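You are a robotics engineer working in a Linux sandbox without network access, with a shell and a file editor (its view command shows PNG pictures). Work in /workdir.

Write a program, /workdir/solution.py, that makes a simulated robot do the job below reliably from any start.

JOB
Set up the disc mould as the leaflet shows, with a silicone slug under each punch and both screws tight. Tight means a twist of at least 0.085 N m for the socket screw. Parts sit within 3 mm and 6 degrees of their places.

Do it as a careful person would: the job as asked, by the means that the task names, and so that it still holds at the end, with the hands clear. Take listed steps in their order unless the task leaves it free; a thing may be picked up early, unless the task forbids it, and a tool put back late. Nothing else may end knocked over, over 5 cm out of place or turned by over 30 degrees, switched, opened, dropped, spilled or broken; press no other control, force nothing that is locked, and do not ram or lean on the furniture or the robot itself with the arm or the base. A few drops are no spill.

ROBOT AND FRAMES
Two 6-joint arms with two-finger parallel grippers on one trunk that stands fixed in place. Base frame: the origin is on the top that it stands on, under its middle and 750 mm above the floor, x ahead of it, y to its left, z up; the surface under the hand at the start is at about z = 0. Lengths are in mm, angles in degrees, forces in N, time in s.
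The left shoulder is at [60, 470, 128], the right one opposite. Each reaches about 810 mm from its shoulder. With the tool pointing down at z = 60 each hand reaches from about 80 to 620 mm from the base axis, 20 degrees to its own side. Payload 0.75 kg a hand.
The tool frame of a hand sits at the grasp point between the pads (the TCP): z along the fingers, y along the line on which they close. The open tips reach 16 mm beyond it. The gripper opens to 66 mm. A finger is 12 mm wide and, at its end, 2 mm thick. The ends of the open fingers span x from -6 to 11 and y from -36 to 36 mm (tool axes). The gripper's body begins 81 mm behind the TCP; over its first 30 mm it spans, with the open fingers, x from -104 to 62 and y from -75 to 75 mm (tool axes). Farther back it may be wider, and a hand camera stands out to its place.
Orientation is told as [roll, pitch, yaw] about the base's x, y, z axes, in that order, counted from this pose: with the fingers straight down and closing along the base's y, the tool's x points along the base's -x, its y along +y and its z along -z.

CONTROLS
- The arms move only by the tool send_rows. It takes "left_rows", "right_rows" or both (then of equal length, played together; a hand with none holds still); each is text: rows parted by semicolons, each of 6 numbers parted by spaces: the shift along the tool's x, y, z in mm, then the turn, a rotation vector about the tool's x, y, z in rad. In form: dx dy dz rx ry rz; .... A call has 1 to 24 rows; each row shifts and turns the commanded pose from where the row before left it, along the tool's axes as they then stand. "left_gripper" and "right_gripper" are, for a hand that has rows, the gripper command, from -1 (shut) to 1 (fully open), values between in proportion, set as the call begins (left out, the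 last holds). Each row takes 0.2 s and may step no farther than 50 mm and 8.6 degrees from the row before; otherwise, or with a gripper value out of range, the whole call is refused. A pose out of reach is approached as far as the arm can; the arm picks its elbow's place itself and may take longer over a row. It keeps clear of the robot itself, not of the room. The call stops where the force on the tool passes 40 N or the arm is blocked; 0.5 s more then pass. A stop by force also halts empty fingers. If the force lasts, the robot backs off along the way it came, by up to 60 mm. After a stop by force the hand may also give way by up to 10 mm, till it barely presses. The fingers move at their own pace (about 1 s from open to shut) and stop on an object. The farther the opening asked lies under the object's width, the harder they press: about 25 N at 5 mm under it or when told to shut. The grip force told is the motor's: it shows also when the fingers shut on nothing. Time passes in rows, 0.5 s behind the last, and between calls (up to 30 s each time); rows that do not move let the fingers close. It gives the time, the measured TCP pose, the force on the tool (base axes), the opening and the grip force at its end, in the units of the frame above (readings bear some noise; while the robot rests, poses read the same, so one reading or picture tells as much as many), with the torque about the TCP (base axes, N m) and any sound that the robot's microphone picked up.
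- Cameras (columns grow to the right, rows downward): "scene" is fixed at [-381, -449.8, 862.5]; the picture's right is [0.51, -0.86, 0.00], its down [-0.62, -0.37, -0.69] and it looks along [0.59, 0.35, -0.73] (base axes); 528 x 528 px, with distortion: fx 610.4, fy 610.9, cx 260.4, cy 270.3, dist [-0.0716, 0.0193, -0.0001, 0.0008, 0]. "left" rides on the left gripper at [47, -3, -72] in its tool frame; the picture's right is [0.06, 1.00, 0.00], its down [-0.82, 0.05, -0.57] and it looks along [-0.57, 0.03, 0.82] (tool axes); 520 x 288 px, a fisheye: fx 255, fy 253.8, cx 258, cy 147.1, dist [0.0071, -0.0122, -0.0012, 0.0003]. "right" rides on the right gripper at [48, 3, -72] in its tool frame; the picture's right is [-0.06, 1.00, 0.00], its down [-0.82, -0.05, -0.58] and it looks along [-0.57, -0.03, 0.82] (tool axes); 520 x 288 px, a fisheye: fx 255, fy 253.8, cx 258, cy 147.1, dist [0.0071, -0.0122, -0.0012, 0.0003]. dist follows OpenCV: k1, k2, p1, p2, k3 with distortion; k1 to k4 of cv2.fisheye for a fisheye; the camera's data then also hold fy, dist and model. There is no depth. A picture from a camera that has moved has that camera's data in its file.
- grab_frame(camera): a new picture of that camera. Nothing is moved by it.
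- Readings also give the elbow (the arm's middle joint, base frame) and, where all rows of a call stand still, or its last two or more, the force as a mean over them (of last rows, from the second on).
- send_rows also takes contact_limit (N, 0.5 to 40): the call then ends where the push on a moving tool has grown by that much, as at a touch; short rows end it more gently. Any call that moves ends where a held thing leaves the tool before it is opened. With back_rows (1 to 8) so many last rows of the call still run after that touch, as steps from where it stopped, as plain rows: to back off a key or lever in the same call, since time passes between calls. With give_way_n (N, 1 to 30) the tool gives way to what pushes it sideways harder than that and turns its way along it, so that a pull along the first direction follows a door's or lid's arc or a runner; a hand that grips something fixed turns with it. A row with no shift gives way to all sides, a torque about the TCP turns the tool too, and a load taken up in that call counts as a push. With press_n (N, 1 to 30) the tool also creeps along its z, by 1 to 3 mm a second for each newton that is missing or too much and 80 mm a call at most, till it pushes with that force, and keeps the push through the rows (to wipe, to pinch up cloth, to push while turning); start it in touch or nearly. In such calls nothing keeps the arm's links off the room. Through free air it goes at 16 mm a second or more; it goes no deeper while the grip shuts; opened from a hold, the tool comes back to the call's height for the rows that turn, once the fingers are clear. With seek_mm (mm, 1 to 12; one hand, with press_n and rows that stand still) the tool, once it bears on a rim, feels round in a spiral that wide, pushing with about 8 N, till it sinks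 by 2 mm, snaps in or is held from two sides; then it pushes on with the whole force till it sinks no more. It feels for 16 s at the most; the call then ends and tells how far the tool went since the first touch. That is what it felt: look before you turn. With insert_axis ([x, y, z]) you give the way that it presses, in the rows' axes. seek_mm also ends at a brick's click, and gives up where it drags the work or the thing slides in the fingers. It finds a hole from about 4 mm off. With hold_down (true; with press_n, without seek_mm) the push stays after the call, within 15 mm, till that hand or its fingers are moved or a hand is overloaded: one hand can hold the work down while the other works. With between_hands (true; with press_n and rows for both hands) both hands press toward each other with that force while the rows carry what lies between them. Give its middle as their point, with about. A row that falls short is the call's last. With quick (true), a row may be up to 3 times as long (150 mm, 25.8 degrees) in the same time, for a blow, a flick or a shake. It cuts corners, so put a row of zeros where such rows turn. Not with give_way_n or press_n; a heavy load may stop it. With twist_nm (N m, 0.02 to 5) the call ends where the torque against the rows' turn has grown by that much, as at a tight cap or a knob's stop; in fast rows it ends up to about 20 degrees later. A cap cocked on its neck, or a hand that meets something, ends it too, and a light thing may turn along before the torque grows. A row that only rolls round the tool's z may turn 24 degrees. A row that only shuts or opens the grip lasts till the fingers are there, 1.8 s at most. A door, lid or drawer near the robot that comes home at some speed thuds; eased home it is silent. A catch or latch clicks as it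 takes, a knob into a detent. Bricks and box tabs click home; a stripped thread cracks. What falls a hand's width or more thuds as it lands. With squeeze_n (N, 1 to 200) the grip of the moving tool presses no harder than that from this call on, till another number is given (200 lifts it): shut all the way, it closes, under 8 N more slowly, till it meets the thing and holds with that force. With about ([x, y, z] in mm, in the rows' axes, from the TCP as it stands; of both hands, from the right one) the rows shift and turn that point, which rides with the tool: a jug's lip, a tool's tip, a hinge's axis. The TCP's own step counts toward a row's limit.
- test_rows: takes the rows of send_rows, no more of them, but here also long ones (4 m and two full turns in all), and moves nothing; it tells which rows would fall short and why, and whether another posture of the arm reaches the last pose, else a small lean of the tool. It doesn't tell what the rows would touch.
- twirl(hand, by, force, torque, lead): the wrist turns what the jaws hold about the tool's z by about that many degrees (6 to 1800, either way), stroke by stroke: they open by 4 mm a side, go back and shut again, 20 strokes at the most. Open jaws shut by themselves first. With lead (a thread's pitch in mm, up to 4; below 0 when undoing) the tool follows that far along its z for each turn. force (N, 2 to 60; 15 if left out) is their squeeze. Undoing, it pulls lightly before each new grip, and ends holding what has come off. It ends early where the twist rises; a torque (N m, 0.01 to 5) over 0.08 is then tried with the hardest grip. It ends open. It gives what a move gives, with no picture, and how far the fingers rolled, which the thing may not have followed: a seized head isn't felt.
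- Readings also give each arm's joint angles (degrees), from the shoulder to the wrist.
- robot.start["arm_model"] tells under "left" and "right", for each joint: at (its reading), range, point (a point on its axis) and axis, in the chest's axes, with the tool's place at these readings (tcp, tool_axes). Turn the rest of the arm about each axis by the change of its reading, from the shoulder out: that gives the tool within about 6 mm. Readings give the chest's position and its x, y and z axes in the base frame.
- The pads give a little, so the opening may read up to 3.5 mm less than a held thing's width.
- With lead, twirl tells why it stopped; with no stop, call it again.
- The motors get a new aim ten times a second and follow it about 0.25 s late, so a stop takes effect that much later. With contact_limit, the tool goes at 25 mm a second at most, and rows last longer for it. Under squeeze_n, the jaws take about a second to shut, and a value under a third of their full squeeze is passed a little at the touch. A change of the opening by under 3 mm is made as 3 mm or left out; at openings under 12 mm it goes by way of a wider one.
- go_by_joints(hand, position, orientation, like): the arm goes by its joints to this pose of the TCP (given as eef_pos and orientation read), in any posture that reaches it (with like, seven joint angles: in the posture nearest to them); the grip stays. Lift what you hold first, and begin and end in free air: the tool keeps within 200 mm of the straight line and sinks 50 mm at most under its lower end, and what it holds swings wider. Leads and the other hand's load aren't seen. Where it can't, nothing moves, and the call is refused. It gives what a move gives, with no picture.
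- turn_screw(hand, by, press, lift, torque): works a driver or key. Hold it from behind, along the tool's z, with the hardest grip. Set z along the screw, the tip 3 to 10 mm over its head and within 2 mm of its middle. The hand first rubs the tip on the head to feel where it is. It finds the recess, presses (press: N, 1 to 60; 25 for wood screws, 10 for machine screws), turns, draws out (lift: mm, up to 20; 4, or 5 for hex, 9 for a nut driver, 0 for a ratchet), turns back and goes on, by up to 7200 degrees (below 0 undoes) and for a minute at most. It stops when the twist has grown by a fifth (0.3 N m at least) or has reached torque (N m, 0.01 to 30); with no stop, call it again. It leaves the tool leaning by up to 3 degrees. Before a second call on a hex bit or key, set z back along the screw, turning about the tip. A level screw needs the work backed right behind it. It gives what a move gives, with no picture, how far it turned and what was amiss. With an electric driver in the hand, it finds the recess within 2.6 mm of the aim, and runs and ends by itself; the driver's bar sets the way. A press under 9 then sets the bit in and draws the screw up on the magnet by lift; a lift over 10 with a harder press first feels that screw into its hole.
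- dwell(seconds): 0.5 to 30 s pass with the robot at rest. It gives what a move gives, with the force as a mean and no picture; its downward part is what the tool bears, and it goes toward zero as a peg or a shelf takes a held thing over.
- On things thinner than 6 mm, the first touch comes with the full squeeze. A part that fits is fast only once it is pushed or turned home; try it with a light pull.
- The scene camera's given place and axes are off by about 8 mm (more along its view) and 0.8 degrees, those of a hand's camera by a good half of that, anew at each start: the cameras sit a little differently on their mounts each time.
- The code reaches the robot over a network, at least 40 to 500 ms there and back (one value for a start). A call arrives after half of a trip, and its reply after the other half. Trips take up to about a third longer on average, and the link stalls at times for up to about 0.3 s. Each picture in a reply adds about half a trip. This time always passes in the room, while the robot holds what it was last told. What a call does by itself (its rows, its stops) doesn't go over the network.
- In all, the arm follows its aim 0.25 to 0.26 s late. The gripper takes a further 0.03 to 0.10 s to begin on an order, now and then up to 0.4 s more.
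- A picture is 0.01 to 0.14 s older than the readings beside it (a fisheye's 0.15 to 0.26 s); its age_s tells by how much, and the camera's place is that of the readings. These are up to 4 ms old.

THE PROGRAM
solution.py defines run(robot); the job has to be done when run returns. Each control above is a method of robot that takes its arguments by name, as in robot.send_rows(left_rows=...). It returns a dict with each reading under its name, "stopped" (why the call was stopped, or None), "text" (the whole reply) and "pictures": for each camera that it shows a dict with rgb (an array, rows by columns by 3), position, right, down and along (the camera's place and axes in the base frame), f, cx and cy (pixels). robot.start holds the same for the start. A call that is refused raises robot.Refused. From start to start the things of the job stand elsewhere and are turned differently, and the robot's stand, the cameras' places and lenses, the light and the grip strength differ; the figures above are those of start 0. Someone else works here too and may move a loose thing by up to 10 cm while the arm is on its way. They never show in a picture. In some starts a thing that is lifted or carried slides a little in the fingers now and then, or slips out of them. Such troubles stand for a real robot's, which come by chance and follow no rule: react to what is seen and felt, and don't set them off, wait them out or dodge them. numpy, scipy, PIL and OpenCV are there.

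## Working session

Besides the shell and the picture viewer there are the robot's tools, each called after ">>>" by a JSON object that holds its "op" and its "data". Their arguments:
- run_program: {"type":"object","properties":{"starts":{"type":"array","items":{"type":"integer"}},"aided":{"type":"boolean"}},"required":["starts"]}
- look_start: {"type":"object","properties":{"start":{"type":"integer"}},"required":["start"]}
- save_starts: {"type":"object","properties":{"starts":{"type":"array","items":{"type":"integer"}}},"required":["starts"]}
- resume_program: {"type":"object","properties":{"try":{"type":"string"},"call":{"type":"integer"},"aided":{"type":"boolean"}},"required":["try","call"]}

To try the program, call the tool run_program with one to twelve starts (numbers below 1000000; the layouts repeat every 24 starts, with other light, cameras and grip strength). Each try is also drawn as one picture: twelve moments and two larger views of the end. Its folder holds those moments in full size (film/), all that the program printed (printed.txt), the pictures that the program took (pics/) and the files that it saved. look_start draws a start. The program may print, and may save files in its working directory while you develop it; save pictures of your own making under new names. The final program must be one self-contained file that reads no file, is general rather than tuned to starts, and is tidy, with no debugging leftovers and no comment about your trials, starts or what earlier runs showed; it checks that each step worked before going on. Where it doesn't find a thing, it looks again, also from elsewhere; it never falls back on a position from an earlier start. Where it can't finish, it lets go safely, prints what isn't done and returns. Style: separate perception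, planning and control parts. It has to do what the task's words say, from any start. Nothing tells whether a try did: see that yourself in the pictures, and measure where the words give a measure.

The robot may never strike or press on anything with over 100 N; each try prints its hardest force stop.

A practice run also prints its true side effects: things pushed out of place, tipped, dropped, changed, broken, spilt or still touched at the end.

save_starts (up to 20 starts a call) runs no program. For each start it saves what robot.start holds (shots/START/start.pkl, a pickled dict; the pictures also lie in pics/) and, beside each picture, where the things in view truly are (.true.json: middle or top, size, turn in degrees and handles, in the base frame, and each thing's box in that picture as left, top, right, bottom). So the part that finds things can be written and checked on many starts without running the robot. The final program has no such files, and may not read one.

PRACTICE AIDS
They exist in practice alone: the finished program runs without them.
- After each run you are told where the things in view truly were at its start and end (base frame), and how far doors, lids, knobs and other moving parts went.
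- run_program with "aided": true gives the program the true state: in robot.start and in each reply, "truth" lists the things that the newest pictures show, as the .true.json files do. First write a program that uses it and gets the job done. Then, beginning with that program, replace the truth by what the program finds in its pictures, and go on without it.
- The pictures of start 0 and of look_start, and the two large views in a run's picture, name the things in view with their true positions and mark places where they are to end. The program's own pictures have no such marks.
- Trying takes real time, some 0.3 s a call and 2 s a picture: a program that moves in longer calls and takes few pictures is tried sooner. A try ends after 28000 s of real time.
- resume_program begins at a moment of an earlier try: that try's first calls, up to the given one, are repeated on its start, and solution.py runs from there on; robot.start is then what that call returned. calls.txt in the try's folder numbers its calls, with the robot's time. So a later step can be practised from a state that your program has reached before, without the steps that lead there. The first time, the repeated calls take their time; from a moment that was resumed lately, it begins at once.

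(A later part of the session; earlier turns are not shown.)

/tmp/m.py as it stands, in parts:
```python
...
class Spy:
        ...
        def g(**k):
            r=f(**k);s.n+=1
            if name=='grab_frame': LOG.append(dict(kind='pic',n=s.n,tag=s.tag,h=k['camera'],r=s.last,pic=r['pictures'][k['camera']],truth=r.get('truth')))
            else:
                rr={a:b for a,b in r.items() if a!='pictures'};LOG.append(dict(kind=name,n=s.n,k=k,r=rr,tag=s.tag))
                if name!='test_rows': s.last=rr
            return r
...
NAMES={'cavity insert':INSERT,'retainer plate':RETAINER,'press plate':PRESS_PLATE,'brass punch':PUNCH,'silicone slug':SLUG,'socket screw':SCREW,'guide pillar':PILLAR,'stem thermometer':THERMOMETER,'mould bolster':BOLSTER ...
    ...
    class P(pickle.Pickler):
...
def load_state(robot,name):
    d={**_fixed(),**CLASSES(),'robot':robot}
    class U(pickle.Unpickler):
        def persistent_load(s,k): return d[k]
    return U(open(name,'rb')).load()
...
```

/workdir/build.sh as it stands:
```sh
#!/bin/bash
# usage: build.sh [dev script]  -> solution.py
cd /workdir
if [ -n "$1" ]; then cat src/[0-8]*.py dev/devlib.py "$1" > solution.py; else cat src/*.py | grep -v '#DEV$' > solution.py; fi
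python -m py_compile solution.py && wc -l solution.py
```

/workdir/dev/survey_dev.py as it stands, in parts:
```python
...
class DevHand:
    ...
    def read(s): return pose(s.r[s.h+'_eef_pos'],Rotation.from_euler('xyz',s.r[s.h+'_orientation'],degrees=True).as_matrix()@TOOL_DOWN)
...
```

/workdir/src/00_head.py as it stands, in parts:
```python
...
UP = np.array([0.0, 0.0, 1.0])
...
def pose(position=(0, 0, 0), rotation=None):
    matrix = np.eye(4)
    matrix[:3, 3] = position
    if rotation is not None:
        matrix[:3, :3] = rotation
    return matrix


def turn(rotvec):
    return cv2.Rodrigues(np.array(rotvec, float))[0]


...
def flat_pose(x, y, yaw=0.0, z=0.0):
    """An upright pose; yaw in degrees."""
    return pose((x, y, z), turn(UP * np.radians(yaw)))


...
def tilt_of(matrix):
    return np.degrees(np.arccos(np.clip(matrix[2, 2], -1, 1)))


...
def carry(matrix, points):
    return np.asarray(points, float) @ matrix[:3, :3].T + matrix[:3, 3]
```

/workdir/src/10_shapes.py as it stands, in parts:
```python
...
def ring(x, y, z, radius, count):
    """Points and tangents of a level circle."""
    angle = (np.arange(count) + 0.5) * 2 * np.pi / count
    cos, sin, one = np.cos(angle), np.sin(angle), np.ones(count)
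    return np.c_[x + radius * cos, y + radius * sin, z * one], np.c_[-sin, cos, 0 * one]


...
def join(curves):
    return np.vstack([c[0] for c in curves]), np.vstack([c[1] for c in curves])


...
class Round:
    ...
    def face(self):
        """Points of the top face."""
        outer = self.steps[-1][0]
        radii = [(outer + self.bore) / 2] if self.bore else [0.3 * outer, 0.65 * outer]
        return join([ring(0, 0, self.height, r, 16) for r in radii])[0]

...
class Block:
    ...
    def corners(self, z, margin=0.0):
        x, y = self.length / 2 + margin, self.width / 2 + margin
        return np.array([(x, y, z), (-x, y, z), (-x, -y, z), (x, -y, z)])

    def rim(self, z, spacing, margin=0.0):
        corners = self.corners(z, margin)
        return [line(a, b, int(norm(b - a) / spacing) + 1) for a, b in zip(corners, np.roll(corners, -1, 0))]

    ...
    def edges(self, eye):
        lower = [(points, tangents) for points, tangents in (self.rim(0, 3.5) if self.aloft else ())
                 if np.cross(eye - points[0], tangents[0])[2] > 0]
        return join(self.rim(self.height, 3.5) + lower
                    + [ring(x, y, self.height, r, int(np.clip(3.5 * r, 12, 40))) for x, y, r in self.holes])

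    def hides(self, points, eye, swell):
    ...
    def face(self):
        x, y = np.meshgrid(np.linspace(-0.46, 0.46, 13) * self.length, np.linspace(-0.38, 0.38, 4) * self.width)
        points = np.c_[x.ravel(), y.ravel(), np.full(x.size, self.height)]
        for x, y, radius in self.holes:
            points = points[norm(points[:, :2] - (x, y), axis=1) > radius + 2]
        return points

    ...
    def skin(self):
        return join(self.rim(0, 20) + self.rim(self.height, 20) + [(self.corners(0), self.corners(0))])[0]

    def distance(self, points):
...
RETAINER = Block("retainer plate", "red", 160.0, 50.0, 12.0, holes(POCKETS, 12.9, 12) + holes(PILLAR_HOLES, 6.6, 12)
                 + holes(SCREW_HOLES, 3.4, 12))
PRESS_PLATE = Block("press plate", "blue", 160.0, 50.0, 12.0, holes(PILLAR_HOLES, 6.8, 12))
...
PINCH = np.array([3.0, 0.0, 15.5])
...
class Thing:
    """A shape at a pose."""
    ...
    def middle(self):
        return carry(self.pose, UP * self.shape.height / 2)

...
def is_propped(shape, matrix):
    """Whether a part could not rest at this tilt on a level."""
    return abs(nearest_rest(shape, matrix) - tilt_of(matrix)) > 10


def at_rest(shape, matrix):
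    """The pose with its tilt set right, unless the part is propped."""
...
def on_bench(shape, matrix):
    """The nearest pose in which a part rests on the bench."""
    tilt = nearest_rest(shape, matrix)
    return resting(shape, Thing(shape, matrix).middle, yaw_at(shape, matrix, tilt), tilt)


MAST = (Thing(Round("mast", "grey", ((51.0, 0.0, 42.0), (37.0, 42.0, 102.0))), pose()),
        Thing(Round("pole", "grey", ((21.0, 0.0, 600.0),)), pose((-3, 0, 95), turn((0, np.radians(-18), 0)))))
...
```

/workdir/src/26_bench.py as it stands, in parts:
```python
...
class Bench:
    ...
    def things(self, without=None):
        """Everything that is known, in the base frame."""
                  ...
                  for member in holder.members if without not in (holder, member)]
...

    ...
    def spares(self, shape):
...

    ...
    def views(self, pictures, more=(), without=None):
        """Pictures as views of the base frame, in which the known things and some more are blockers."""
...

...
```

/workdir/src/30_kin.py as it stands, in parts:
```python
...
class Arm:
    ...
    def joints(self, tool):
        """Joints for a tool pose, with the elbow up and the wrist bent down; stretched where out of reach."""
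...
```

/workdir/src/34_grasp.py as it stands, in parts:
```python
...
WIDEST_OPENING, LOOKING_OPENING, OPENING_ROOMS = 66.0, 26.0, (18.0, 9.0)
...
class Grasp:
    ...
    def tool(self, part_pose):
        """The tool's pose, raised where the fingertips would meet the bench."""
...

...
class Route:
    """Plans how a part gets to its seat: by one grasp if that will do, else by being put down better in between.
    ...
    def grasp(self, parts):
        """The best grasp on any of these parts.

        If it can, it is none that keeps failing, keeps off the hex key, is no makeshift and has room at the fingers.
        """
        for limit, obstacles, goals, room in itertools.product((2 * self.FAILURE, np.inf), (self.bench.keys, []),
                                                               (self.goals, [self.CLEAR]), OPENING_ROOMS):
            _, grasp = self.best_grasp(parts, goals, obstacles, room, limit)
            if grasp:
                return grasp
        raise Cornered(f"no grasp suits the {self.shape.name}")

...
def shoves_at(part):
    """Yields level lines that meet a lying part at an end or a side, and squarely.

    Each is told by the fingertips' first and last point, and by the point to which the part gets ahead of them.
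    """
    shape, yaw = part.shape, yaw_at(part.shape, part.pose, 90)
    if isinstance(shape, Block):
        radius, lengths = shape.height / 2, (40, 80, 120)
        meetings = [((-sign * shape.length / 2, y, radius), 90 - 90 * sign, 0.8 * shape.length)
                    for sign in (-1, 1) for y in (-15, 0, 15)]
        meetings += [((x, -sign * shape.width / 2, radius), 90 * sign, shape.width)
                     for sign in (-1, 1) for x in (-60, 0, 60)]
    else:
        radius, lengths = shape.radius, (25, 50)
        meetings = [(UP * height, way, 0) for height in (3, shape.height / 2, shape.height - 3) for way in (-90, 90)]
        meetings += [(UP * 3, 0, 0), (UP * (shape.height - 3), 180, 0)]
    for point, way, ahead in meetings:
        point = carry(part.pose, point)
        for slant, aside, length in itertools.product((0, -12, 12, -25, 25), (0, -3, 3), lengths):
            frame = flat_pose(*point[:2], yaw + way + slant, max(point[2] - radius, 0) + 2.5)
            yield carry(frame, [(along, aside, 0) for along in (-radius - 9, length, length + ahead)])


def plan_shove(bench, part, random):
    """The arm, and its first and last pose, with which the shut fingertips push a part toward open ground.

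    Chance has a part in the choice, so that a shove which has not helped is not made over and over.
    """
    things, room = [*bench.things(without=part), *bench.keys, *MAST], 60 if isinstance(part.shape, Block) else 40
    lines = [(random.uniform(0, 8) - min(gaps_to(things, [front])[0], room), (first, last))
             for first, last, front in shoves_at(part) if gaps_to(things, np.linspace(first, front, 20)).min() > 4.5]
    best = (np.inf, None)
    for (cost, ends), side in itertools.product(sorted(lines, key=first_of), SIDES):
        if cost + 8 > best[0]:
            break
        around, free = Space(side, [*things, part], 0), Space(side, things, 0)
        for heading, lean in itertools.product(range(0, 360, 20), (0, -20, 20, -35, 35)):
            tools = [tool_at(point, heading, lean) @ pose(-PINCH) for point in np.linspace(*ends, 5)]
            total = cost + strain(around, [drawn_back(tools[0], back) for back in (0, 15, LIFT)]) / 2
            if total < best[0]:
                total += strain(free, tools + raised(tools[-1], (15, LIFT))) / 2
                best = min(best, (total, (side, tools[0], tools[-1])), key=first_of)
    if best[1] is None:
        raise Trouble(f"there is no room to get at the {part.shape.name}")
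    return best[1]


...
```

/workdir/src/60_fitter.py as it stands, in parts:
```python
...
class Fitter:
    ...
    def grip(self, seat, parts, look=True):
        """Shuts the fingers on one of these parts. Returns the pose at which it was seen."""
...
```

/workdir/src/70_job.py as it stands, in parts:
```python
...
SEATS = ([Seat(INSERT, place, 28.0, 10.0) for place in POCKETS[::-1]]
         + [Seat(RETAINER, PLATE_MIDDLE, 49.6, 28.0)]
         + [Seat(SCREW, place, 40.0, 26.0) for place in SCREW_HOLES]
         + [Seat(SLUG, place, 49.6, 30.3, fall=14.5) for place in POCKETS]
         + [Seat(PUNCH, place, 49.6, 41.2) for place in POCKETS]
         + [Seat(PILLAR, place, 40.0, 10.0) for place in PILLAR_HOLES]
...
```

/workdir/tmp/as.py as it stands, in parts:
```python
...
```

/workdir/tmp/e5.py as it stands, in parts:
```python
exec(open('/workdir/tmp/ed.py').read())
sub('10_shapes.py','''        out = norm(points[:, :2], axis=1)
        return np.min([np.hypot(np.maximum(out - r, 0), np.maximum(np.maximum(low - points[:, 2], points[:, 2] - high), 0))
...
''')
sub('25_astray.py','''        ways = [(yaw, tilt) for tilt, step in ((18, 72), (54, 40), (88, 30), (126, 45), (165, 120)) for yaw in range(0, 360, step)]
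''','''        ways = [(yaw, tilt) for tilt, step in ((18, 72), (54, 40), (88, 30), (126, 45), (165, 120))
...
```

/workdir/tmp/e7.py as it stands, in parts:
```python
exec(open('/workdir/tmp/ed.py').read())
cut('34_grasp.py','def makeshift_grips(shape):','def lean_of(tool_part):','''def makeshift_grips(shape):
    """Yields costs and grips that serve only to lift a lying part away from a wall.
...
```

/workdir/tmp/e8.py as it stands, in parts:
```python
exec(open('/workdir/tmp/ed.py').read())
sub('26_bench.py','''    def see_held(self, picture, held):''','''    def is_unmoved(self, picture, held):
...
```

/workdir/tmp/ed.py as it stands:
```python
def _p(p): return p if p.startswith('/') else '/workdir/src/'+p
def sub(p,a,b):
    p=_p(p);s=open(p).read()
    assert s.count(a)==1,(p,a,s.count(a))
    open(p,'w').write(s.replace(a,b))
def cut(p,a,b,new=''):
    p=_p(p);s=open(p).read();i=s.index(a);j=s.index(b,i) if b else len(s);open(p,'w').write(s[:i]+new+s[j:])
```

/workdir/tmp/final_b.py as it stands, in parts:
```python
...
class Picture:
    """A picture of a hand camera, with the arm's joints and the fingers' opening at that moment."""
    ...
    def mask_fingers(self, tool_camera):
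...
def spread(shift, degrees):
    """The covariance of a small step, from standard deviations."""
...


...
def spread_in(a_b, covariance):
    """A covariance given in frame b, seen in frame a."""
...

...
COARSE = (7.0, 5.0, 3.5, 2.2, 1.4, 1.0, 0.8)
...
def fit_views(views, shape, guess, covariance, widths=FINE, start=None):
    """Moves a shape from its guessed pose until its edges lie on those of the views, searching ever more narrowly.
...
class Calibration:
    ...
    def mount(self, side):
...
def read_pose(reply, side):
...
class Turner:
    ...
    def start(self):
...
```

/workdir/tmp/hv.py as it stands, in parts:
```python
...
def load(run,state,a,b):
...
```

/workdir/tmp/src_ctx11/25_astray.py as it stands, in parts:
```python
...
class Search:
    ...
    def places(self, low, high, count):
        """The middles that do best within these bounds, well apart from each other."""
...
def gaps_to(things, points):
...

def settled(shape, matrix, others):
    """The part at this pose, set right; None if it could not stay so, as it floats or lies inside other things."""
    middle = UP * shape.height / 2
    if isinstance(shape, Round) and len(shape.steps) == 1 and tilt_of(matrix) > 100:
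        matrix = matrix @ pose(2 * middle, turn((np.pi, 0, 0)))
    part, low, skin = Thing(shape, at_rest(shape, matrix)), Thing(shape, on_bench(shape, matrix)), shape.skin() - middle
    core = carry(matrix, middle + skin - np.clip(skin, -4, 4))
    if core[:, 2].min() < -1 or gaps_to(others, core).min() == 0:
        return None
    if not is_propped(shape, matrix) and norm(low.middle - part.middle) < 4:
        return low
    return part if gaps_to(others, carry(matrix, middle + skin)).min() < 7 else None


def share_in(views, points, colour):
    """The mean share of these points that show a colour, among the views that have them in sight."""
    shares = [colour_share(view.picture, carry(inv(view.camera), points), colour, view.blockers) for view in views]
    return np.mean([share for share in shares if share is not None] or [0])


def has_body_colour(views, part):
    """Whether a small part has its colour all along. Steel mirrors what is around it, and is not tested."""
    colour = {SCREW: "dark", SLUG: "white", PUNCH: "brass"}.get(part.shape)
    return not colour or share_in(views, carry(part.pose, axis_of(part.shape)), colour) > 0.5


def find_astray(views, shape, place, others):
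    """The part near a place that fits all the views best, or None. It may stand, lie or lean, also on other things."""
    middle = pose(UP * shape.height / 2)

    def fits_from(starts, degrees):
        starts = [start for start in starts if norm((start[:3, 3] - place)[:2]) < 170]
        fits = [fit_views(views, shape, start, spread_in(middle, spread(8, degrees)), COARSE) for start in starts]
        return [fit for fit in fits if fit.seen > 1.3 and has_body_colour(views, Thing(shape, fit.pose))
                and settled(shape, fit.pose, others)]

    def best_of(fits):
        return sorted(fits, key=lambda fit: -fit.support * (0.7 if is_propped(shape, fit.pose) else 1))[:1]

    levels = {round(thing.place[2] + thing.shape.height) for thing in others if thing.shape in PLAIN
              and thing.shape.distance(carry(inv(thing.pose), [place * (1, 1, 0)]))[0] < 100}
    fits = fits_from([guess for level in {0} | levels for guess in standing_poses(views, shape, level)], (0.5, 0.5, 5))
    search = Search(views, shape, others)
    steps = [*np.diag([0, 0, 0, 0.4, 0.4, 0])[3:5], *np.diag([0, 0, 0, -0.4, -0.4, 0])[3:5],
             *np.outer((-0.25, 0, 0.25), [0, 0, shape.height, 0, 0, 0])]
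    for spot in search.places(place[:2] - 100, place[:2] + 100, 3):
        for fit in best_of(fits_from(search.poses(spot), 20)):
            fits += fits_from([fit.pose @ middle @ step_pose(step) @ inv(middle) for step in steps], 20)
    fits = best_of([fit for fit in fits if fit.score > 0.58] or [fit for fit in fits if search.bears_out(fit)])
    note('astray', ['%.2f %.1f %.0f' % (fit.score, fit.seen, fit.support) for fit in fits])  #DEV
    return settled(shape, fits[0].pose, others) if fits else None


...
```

```bash
cd /workdir; cp -r src tmp/src_ctx13
python - <<'E'
exec(open('/workdir/tmp/ed.py').read())
sub('10_shapes.py','''        lower = [(points, tangents) for points, tangents in (self.rim(0, 3.5) if self.aloft else ())
                 if np.cross(eye - points[0], tangents[0])[2] > 0]
        return join(self.rim(self.height, 3.5) + lower
                    + [ring(x, y, self.height, r, int(np.clip(3.5 * r, 12, 40))) for x, y, r in self.holes])
''','''        near, far = (self.height, 0) if eye[2] > 0 else (0, self.height)
        behind = [(points, tangents) for points, tangents in (self.rim(far, 3.5) if self.aloft else ())
                  if np.cross(eye - points[0], tangents[0])[2] > 0]
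        return join(self.rim(near, 3.5) + behind
                    + [ring(x, y, near, r, int(np.clip(3.5 * r, 12, 40))) for x, y, r in self.holes])
''')
sub('10_shapes.py','''        return join(self.rim(0, 20) + self.rim(self.height, 20) + [(self.corners(0), self.corners(0))])[0]
''','''        rims, _ = join(self.rim(0, 20) + self.rim(self.height, 20))
        return np.vstack([rims, self.corners(0), self.face() * (1, 0.4, 0)])
''')
sub('25_astray.py','''    if isinstance(shape, Round) and len(shape.steps) == 1 and tilt_of(matrix) > 100:
''','''    if (isinstance(shape, Block) or len(shape.steps) == 1) and tilt_of(matrix) > 100:
''')
sub('25_astray.py','''    return part if gaps_to(others, carry(matrix, middle + skin)).min() < 7 else None
''','''    return part if isinstance(shape, Block) or gaps_to(others, carry(matrix, middle + skin)).min() < 7 else None
''')
sub('25_astray.py','''    middle = pose(UP * shape.height / 2)

    def fits_from(starts, degrees):
        starts = [start for start in starts if norm((start[:3, 3] - place)[:2]) < 170]
        fits = [fit_views(views, shape, start, spread_in(middle, spread(8, degrees)), COARSE) for start in starts]
''','''    middle, outline = pose(UP * shape.height / 2), replace(shape, aloft=True) if isinstance(shape, Block) else shape

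    def fits_from(starts, degrees):
        starts = [start for start in starts if norm((start[:3, 3] - place)[:2]) < 170]
        fits = [fit_views(views, outline, start, spread_in(middle, spread(8, degrees)), COARSE) for start in starts]
''')
sub('34_grasp.py','''        meetings += [((x, -sign * shape.width / 2, radius), 90 * sign, shape.width)
                     for sign in (-1, 1) for x in (-60, 0, 60)]
''','''        meetings += [((x, sign * shape.width / 2, radius), way, shape.width)
                     for sign in (-1, 1) for way in (-90, 90) for x in (-60, 0, 60)]
''')
sub('34_grasp.py','''    lines = [(random.uniform(0, 8) - min(gaps_to(things, [front])[0], room), (first, last))
''','''    lines = [(random.uniform(0, 8) - first[2] / 5 - min(gaps_to(things, [front])[0], room), (first, last))
''')
sub('34_grasp.py','''    Chance has a part in the choice, so that a shove which has not helped is not made over and over.
''','''    A plate that stands on edge is best met high up, where it topples. Chance has a part in the choice, so that a
    shove which has not helped is not made over and over.
''')
sub('34_grasp.py','''        """
        for limit, obstacles, goals, room in itertools.product((2 * self.FAILURE, np.inf), (self.bench.keys, []),
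                                                               (self.goals, [self.CLEAR]), OPENING_ROOMS):
''','''        A loose part is rather given up for cornered than tried in the same way without end.
        """
        limits = 2 * self.FAILURE, 3.5 * self.FAILURE if parts[0] in self.bench.loose else np.inf
        for limit, obstacles, goals, room in itertools.product(limits, (self.bench.keys, []),
                                                               (self.goals, [self.CLEAR]), OPENING_ROOMS):
''')
E
cat > tmp/pl.py <<'E'
# all find_near cases for plates in batch 047
exec(open('/workdir/tmp/as.py').read())
import glob,re,time
from multiprocessing import Pool
def cases():
    for run in sorted(glob.glob('/workdir/runs/047_*')):
        seen=set()
        for l in open(run+'/notes.txt'):
            m=re.match(r'\s*(\d+) near (retainer plate|press plate) \[([^\]]*)\] (\d) (.*)',l)
            if m: yield run,int(m[1]),m[2],np.array(m[3].split(),float),int(m[4]),m[5]
def one(c):
    run,n,name,place,k,old=c
    d=pickle.load(open(run+'/log.pkl','rb'));E=[e for e in d['log'] if e['kind']=='pic' and e['n']<=n][-k:]
    T=[t for e in E for t in e['truth'] if t['name']==name]
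    if not T or norm(np.array(T[0]['centre'][:2])-place[:2])>110: return
    st=max((int(f.split('_')[-1][:-4]),f) for f in glob.glob(run+'/state*_*.pkl') if int(f.split('_')[-1][:-4])<n)[1]
    job=load_state(None,st);B=job.bench;cal=B.calibration;P=[]
    for e in E:
        h=e['h'];p=Picture(e['pic'],h,cal.arms[h].joints(read_pose(e['r'],h)),e['r'][h+'_finger_gap']);p.mask_fingers(cal.mount(h));P.append(p)
    sh=NAMES[name];B.loose=[t for t in B.loose if t.shape is not sh];TXT.clear();t0=time.time()
    part=find_astray(B.views(P),sh,place,[*B.things(),*MAST])
    return '%s %d true %s tilt %s | new %s %s | old %s %.0fs'%(run[-3:],n,np.round(T[0]['centre']),T[0]['tilt'],part and (part.middle.round(),round(tilt_of(part.pose))),TXT[-1][11:],old[-38:],time.time()-t0)
if __name__=='__main__':
    for r in Pool(os.cpu_count()).imap(one,list(cases())):
        if r: print(r,flush=True)
E
nproc; time python tmp/pl.py 2>&1 | cut -c1-200
```

```text
< truncated: earlier output is in /tmp/bash_jobs.1000/f549447b7091/stdout >
d (array([155.73, -73.45,   6.  ]), 0) 20s
101 735 true [148. -48.   6.] tilt 0 | new (array([150., -48.,   6.]), 0)  ['0.90 3.8 354'] | old (array([150.25, -48.09,   6.  ]), 0) 19s
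101 763 true [143.  28.   6.] tilt 0 | new (array([146.,  29.,   6.]), 0)  ['0.93 3.4 344'] | old (array([145.68,  29.  ,   6.  ]), 0) 19s
102 273 true [198. -32.  22.] tilt 43 | new (array([200., -33.,  21.]), 44)  ['0.75 3.7 406'] | old (array([199.93, -33.33,  21.5 ]), 44) 17s
102 414 true [224. -38.   6.] tilt 0 | new (array([225., -39.,   6.]), 0)  ['0.85 3.7 536'] | old (array([225.47, -39.46,   6.  ]), 0) 20s
102 871 true [ 84. -55.   6.] tilt 180 | new (array([ 86., -56.,   6.]), 0)  ['0.83 3.4 263'] | old (array([ 85.83, -56.48,  17.85]), 180) 20s
102 898 true [ 84. -54.   6.] tilt 180 | new (array([ 86., -55.,   6.]), 0)  ['0.90 3.5 328'] | old (array([ 85.67, -55.33,  17.95]), 180) 20s
102 925 true [ 93. -89.   6.] tilt 180 | new (array([ 95., -91.,   6.]), 0)  ['0.89 3.3 307'] | old (array([ 94.79, -90.88,  17.72]), 180) 19s
102 1068 true [114. -75.  24.] tilt 54 | new (array([116., -77.,  24.]), 55)  ['0.77 3.7 249'] | old (array([115.65, -77.19,  23.98]), 55) 18s
102 1095 true [ 99. -79.  25.] tilt 90 | new (array([100., -80.,  24.]), 90)  ['0.71 3.7 212'] | old None 18s
102 1138 true [ 99. -79.  25.] tilt 90 | new (array([100., -81.,  25.]), 90)  ['0.75 2.9 183'] | old None 15s
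102 1152 true [ 99. -79.  25.] tilt 90 | new (array([100., -80.,  25.]), 90)  ['0.76 2.7 181'] | old None 16s
102 1190 true [ 99. -79.  25.] tilt 90 | new (array([100., -81.,  24.]), 90)  ['0.78 3.3 237'] | old None 18s
102 1205 true [ 99. -79.  25.] tilt 90 | new (array([100., -81.,  25.]), 90)  ['0.70 3.6 206'] | old None 16s
102 1285 true [ 99. -79.  25.] tilt 90 | new (array([101., -81.,  25.]), 90)  ['0.70 2.7 146'] | old None 15s
102 1297 true [ 99. -79.  25.] tilt 90 | new (array([100., -81.,  25.]), 90)  ['0.74 2.9 183'] | old None 15s
102 1335 true [ 99. -79.  25.] tilt 90 | new (array([100., -81.,  25.]), 90)  ['0.77 3.3 240'] | old None 17s
102 1348 true [ 99. -79.  25.] tilt 90 | new (array([101., -80.,  24.]), 90)  ['0.77 3.3 233'] | old None 17s
102 1385 true [ 99. -79.  25.] tilt 90 | new (array([101., -81.,  25.]), 90)  ['0.72 2.9 168'] | old None 15s
102 1442 true [ 99. -79.  25.] tilt 90 | new (array([100., -81.,  25.]), 90)  ['0.72 2.7 159'] | old None 15s
102 1456 true [ 99. -79.  25.] tilt 90 | new (array([101., -81.,  25.]), 90)  ['0.73 2.8 170'] | old None 16s
102 1496 true [ 99. -79.  25.] tilt 90 | new (array([100., -81.,  26.]), 90)  ['0.72 3.3 207'] | old None 17s
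102 1511 true [ 99. -79.  25.] tilt 90 | new (array([100., -81.,  25.]), 90)  ['0.78 3.3 242'] | old None 17s
102 1548 true [ 99. -79.  25.] tilt 90 | new (array([100., -81.,  25.]), 90)  ['0.76 2.9 194'] | old None 15s
102 1561 true [ 99. -79.  25.] tilt 90 | new (array([101., -81.,  24.]), 90)  ['0.77 2.7 189'] | old None 14s
102 1664 true [ 99. -79.  25.] tilt 90 | new (array([100., -80.,  24.]), 90)  ['0.76 3.4 236'] | old None 17s
102 1677 true [ 99. -79.  25.] tilt 90 | new (array([101., -81.,  24.]), 90)  ['0.74 2.8 178'] | old None 15s
103 275 true [ 97. -33.   6.] tilt 0 | new (array([101., -30.,   6.]), 0)  ['0.94 3.4 582'] | old (array([100.91, -30.38,   6.  ]), 0) 21s
103 371 true [213. -80.   6.] tilt 0 | new (array([216., -79.,   6.]), 0)  ['0.94 3.3 552'] | old (array([216.04, -79.02,   6.  ]), 0) 21s
103 398 true [228. -50.   6.] tilt 0 | new (array([231., -50.,   6.]), 0)  ['0.91 3.4 566'] | old (array([231.42, -49.56,   6.  ]), 0) 23s
103 799 true [228. 229.   6.] tilt 0 | new (array([234., 229.,   6.]), 0)  ['0.92 2.7 277'] | old (array([234.04, 229.13,   6.  ]), 0) 14s
103 839 true [226. -93.   6.] tilt 180 | new (array([229., -92.,   6.]), 0)  ['0.88 3.4 315'] | old (array([229.14, -92.27,   6.  ]), 0) 19s
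103 933 true [105. -17.   6.] tilt 0 | new (array([109., -15.,   6.]), 0)  ['0.91 3.1 298'] | old (array([109.06, -15.  ,   6.  ]), 0) 19s
103 961 tr
Still running in the background as job /tmp/bash_jobs.1000/f549447b7091 (pid 18153).
```

```bash
cd /workdir; grep -v "^102" /tmp/bash_jobs.1000/f549447b7091/stdout | sed 's/array//g; s/  */ /g' | cut -c1-125 | tail -42; head -1 /tmp/bash_jobs.1000/f549447b7091/stdout
```

```text
104 1367 true [ 206. -157. 24.] tilt 167 | new None [] | old None 22s
104 1380 true [ 206. -157. 24.] tilt 167 | new (([ 205., -157., 24.]), 13) ['0.81 2.7 350'] | old None 17s
104 1526 true [ 206. -157. 24.] tilt 167 | new None [] | old ([ 205.45, -157.49, 22.83]), 0) 20s
104 1539 true [ 206. -157. 24.] tilt 167 | new None [] | old None 22s
105 261 true [ 205. -179. 22.] tilt 168 | new (([ 202., -179., 22.]), 12) ['0.89 3.6 567'] | old None 25s
105 305 true [ 205. -179. 22.] tilt 168 | new (([ 202., -179., 22.]), 12) ['0.93 3.0 496'] | old None 20s
105 318 true [ 205. -179. 22.] tilt 168 | new (([ 202., -179., 22.]), 12) ['0.91 2.8 447'] | old None 19s
105 355 true [ 205. -179. 22.] tilt 168 | new (([ 202., -179., 22.]), 12) ['0.90 3.4 530'] | old None 20s
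105 368 true [ 205. -179. 22.] tilt 168 | new (([ 201., -179., 22.]), 12) ['0.91 2.9 478'] | old None 18s
105 513 true [ 205. -179. 22.] tilt 168 | new (([ 202., -179., 23.]), 12) ['0.88 3.6 568'] | old None 24s
105 526 true [ 205. -179. 22.] tilt 168 | new (([ 202., -179., 22.]), 12) ['0.89 3.4 545'] | old None 22s
105 582 true [ 205. -179. 22.] tilt 168 | new (([ 202., -179., 23.]), 12) ['0.91 2.7 434'] | old None 19s
105 681 true [ 205. -179. 22.] tilt 168 | new (([ 202., -179., 22.]), 12) ['0.92 3.4 558'] | old None 19s
105 694 true [ 205. -179. 22.] tilt 168 | new (([ 202., -179., 22.]), 12) ['0.91 2.9 481'] | old None 19s
105 866 true [ 205. -179. 22.] tilt 168 | new (([ 202., -179., 23.]), 13) ['0.88 3.5 540'] | old None 25s
105 879 true [ 205. -179. 22.] tilt 168 | new (([ 202., -179., 23.]), 12) ['0.92 3.4 561'] | old None 20s
105 917 true [ 205. -179. 22.] tilt 168 | new None [] | old None 19s
105 1037 true [ 205. -179. 22.] tilt 168 | new (([ 202., -179., 22.]), 12) ['0.90 2.9 474'] | old None 20s
105 1050 true [ 205. -179. 22.] tilt 168 | new (([ 202., -179., 22.]), 12) ['0.89 3.5 554'] | old None 20s
105 1159 true [ 205. -179. 22.] tilt 168 | new None [] | old None 18s
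105 1196 true [ 205. -179. 22.] tilt 168 | new (([ 202., -179., 22.]), 12) ['0.89 3.4 551'] | old ray([ 204.25, -178.61, 29.2
105 1224 true [ 221. -175. 20.] tilt 170 | new None [] | old ray([ 220.17, -174.13, 32.12]), 169) 23s
105 1252 true [ 241. -170. 18.] tilt 171 | new (([ 238., -170., 18.]), 0) ['0.89 3.6 579'] | old ray([ 239.82, -169.08, 29.56
105 1280 true [ 250. -165. 6.] tilt 180 | new None [] | old ray([ 246.4 , -165.28, 17.64]), 180) 23s
105 1307 true [ 250. -165. 6.] tilt 180 | new None [] | old ray([ 246.34, -165.19, 18.09]), 179) 21s
106 273 true [115. -11. 21.] tilt 40 | new (([118., -11., 20.]), 41) ['0.88 3.9 606'] | old (([118.18, -10.53, 20.43]), 41) 1
107 336 true [141. -45. 6.] tilt 0 | new (([143., -47., 6.]), 0) ['0.83 3.5 459'] | old (([143.17, -46.72, 6. ]), 0) 20s
107 405 true [275. -57. 6.] tilt 0 | new (([278., -57., 6.]), 0) ['0.83 3.7 485'] | old (([277.64, -57.51, 6. ]), 0) 24s
107 454 true [ 38. -131. 22.] tilt 11 | new (([ 41., -134., 21.]), 12) ['0.79 3.7 439'] | old rray([ 40.93, -134.27, 20.8 ]),
107 865 true [270. -29. 6.] tilt 0 | new (([273., -30., 6.]), 0) ['0.81 3.8 293'] | old (([272.36, -29.98, 6. ]), 0) 19s
107 893 true [305. 37. 6.] tilt 0 | new (([307., 37., 6.]), 0) ['0.86 2.8 256'] | old (([306.81, 36.58, 6. ]), 0) 16s
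t99 271 true [213. -34. 6.] tilt 0 | new (([217., -32., 6.]), 0) ['0.89 3.5 552'] | old (([216.63, -32.48, 6. ]), 0) 25s
t99 299 true [200. 46. 6.] tilt 0 | new None [] | old (([203.37, 47.6 , 17.61]), 180) 23s
t99 328 true [198. 48. 6.] tilt 0 | new None [] | old (([200.89, 49.76, 18.63]), 180) 24s
t99 355 true [198. 48. 6.] tilt 0 | new None [] | old (([200.75, 49.68, 18.8 ]), 180) 23s
t99 381 true [198. 48. 6.] tilt 0 | new None [] | old (([200.82, 49.69, 18.71]), 180) 22s
t99 408 true [198. 48. 6.] tilt 0 | new None [] | old (([200.84, 49.73, 18.67]), 180) 23s
t99 434 true [198. 48. 6.] tilt 0 | new None [] | old (([200.73, 49.92, 18.81]), 180) 22s
t99 460 true [198. 48. 6.] tilt 0 | new None [] | old (([200.89, 49.7 , 18.77]), 180) 22s
t99 486 true [198. 48. 6.] tilt 0 | new None [] | old (([200.91, 49.82, 18.97]), 180) 22s
t99 512 true [198. 48. 6.] tilt 0 | new None [] | old (([200.69, 49.85, 18.77]), 179) 22s
t99 539 true [198. 49. 6.] tilt 0 | new (([200., 50., 6.]), 0) ['0.86 3.6 532'] | old (([200.37, 50.22, 6. ]), 0) 20s
2
```

```bash
cd /workdir; python - <<'E'
exec(open('/workdir/tmp/ed.py').read())
cut('25_astray.py','def settled(shape, matrix, others):','def share_in(','''def settled(shape, matrix, others):
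    """The part at this pose, set right; None if it could not stay so, as it floats or lies inside other things.

    A plate is believed all the same: it is hard to mistake, and it pushes other things from their known places.
    """
    middle, plate = UP * shape.height / 2, isinstance(shape, Block)
    if (plate or len(shape.steps) == 1) and tilt_of(matrix) > 100:
        matrix = matrix @ pose(2 * middle, turn((np.pi, 0, 0)))
    part, low, skin = Thing(shape, at_rest(shape, matrix)), Thing(shape, on_bench(shape, matrix)), shape.skin() - middle
    core = carry(matrix, middle + skin - np.clip(skin, -4, 4))
    if core[:, 2].min() < -1 or (not plate and gaps_to(others, core).min() == 0):
        return None
    if not is_propped(shape, matrix) and norm(low.middle - part.middle) < 4:
        return low
    return part if plate or gaps_to(others, carry(matrix, middle + skin)).min() < 7 else None


''')
sub('25_astray.py','''    """Whether a small part has its colour all along. Steel mirrors what is around it, and is not tested."""
''','''    """Whether a part has its colour all along. Steel mirrors what is around it, and is not tested."""
    if isinstance(part.shape, Block):
        return share_in(views, carry(part.pose, part.shape.face()), part.shape.colour) > 0.6
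''')
E
sed -n '/^def settled/,/^def find_astray/p' src/25_astray.py
sed -i 's/^            if m: yield run/            if m and (run[-3:],int(m[1])) in SEL: yield run/' tmp/pl.py; sed -i '1a SEL={("t99",299),("t99",460),("105",1280),("105",1224),("105",917),("104",1367),("104",1539),("102",1095),("102",1285),("102",1068),("102",1664),("106",273)}' tmp/pl.py; time python tmp/pl.py | sed 's/array//g; s/  */ /g' | cut -c1-125
```

```text
def settled(shape, matrix, others):
    """The part at this pose, set right; None if it could not stay so, as it floats or lies inside other things.

    A plate is believed all the same: it is hard to mistake, and it pushes other things from their known places.
    """
    middle, plate = UP * shape.height / 2, isinstance(shape, Block)
    if (plate or len(shape.steps) == 1) and tilt_of(matrix) > 100:
        matrix = matrix @ pose(2 * middle, turn((np.pi, 0, 0)))
    part, low, skin = Thing(shape, at_rest(shape, matrix)), Thing(shape, on_bench(shape, matrix)), shape.skin() - middle
    core = carry(matrix, middle + skin - np.clip(skin, -4, 4))
    if core[:, 2].min() < -1 or (not plate and gaps_to(others, core).min() == 0):
        return None
    if not is_propped(shape, matrix) and norm(low.middle - part.middle) < 4:
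        return low
    return part if plate or gaps_to(others, carry(matrix, middle + skin)).min() < 7 else None


def share_in(views, points, colour):
    """The mean share of these points that show a colour, among the views that have them in sight."""
    shares = [colour_share(view.picture, carry(inv(view.camera), points), colour, view.blockers) for view in views]
    return np.mean([share for share in shares if share is not None] or [0])


def has_body_colour(views, part):
    """Whether a part has its colour all along. Steel mirrors what is around it, and is not tested."""
    if isinstance(part.shape, Block):
        return share_in(views, carry(part.pose, part.shape.face()), part.shape.colour) > 0.6
    colour = {SCREW: "dark", SLUG: "white", PUNCH: "brass"}.get(part.shape)
    return not colour or share_in(views, carry(part.pose, axis_of(part.shape)), colour) > 0.5


def find_astray(views, shape, place, others):
102 1068 true [114. -75. 24.] tilt 54 | new (([116., -77., 24.]), 55) ['0.77 3.7 249'] | old (([115.65, -77.19, 23.98]), 55) 
102 1095 true [ 99. -79. 25.] tilt 90 | new (([100., -80., 24.]), 90) ['0.71 3.7 212'] | old None 18s
102 1285 true [ 99. -79. 25.] tilt 90 | new (([101., -81., 25.]), 90) ['0.70 2.7 146'] | old None 15s
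102 1664 true [ 99. -79. 25.] tilt 90 | new (([100., -80., 24.]), 90) ['0.76 3.4 236'] | old None 16s
104 1367 true [ 206. -157. 24.] tilt 167 | new None [] | old None 21s
104 1539 true [ 206. -157. 24.] tilt 167 | new None [] | old None 22s
105 917 true [ 205. -179. 22.] tilt 168 | new None [] | old None 18s
105 1224 true [ 221. -175. 20.] tilt 170 | new (([ 218., -175., 20.]), 11) ['0.89 3.6 557'] | old ray([ 220.17, -174.13, 32.1
105 1280 true [ 250. -165. 6.] tilt 180 | new (([ 246., -165., 6.]), 0) ['0.89 3.7 596'] | old ray([ 246.4 , -165.28, 17.64])
106 273 true [115. -11. 21.] tilt 40 | new (([118., -11., 20.]), 41) ['0.88 3.9 606'] | old (([118.18, -10.53, 20.43]), 41) 1
t99 299 true [200. 46. 6.] tilt 0 | new (([203., 48., 6.]), 0) ['0.90 3.0 498'] | old (([203.37, 47.6 , 17.61]), 180) 24s
t99 460 true [198. 48. 6.] tilt 0 | new (([201., 50., 6.]), 0) ['0.88 3.6 558'] | old (([200.89, 49.7 , 18.77]), 180) 23s
real	2m2.609s
user	3m57.862s
sys	0m1.620s
```

```bash
cd /workdir; cat > tmp/sv.py <<'E'
exec(open('/workdir/tmp/as.py').read())
import glob,time
def st(run,n): return load_state(None,max((int(f.split('_')[-1][:-4]),f) for f in glob.glob('/workdir/runs/'+run+'/state*_*.pkl') if int(f.split('_')[-1][:-4])<=n)[1])
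job=st('047_start102',1068);B=job.bench;B.loose=[t for t in B.loose if t.shape is not PRESS_PLATE]
part=Thing(PRESS_PLATE,flat_pose(100,-80,104,25)@pose(rotation=turn((np.pi/2,0,0)))@pose(-UP*6));B.loose.append(part)
t=time.time()
try: g=Route(B,SEATS[-2]).grasp([part]);print(g.side,g.grip.lean)
except Trouble as e: print(e)
print(time.time()-t);R=np.random.default_rng(0)
for k in range(3):
    t=time.time();s,a,b=plan_shove(B,part,R);print(s,carry(a,PINCH),carry(b,PINCH),round(180-tilt_of(a)),time.time()-t)
job=st('047_start106',298);B=job.bench;part=B.spares(RETAINER)[0];print(part.middle,tilt_of(part.pose));F=[]
for k in range(8):
    try: g=Route(B,SEATS[3],F).grasp([part]);print(g.side,g.grip.lean,g.spin,g.opening,g.grip.tool[:3,3]);F.append(g)
    except Trouble as e: print(e);break
for k in range(3):
    t=time.time();s,a,b=plan_shove(B,part,R);print(s,carry(a,PINCH),carry(b,PINCH),round(180-tilt_of(a)),time.time()-t)
E
python tmp/sv.py
```

```text
no grasp suits the press plate
2.55013108253479
left [ 129.51 -137.69   46.5 ] [  74.54 -139.61   46.5 ] 20 0.5850567817687988
left [ 129.24 -141.08   46.5 ] [  -3.28 -115.32   46.5 ] 20 0.5788207054138184
left [ 128.34 -131.68   46.5 ] [  36.17 -154.66   46.5 ] 20 0.5817251205444336
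[118.18 -10.53  20.43] 41.133443830536564
right -20 0 66.0 [46.75  0.   17.28]
right -20 0 59.0 [46.75  0.   17.28]
right -20 0 66.0 [46.75  0.   17.28]
no grasp suits the retainer plate
left [155.65  43.46  33.19] [107.51  70.06  33.19] 0 0.7804696559906006
left [146.86 -66.24  33.55] [  58.21 -100.4    33.55] 0 0.7011542320251465
left [145.78 -63.44  33.55] [ 57.13 -97.6   33.55] 0 1.2205052375793457
```

```bash
cd /workdir; cat dev/e20.py; ./build.sh dev/e20.py; timeout 500 python tmp/smoke.py 037_start54 220 2>&1 | tail -5 | cut -c1-200
```

```text
RESUME=None
def checkpoint(job,step,trouble):
    robot=job.hands.of['left'].robot;k=leaflet_steps().index(step);robot.tag='%d %s'%(k,step)
    if not trouble and k not in SAVED:
        SAVED.add(k);save_state(job,robot,'state%d.pkl'%k);open('steps.txt','a').write('%d %s call %d\n'%(k,step,robot.n))
        if k==1: note('cal',[job.bench.calibration.errors[h][:8] for h in SIDES]);note([(t.shape.name[:4],t.place[:2].round().tolist()) for t in job.bench.things()])
        if k%4==1: finish(job,robot)
    if trouble: print(k,str(trouble)[:44])
SAVED=set()
def finish(job,robot): dump(robot,cal=(job.bench.calibration.errors,job.bench.calibration.mounts),B=job.bench.mould and job.bench.mould.pose)
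def run(robot):
    import traceback
    robot=Spy(robot);job=Job(robot)
    try:
        if RESUME:
            job=load_state(robot,'/workdir/runs/%s/state%d.pkl'%RESUME)
        prepare(job,robot)
        try: job.work()
        except Trouble as e: note('END',e);print('END',robot.tag,str(e)[:60])
        job.stand_down();print('open',len(job.open_steps))
    except Exception: note(traceback.format_exc());print('CRASH',robot.tag)
    finally: finish(job,robot)
def prepare(job,robot): pass
3242 solution.py
  82 == set in the insert at (24.0, 0.0) 
 118 == set in the insert at (-12.0, 0.0) 
 153 == set in the insert at (-48.0, 0.0) 
 187 == set in the retainer plate at (-12.0, 0.0) 
calls 221 64 s
```

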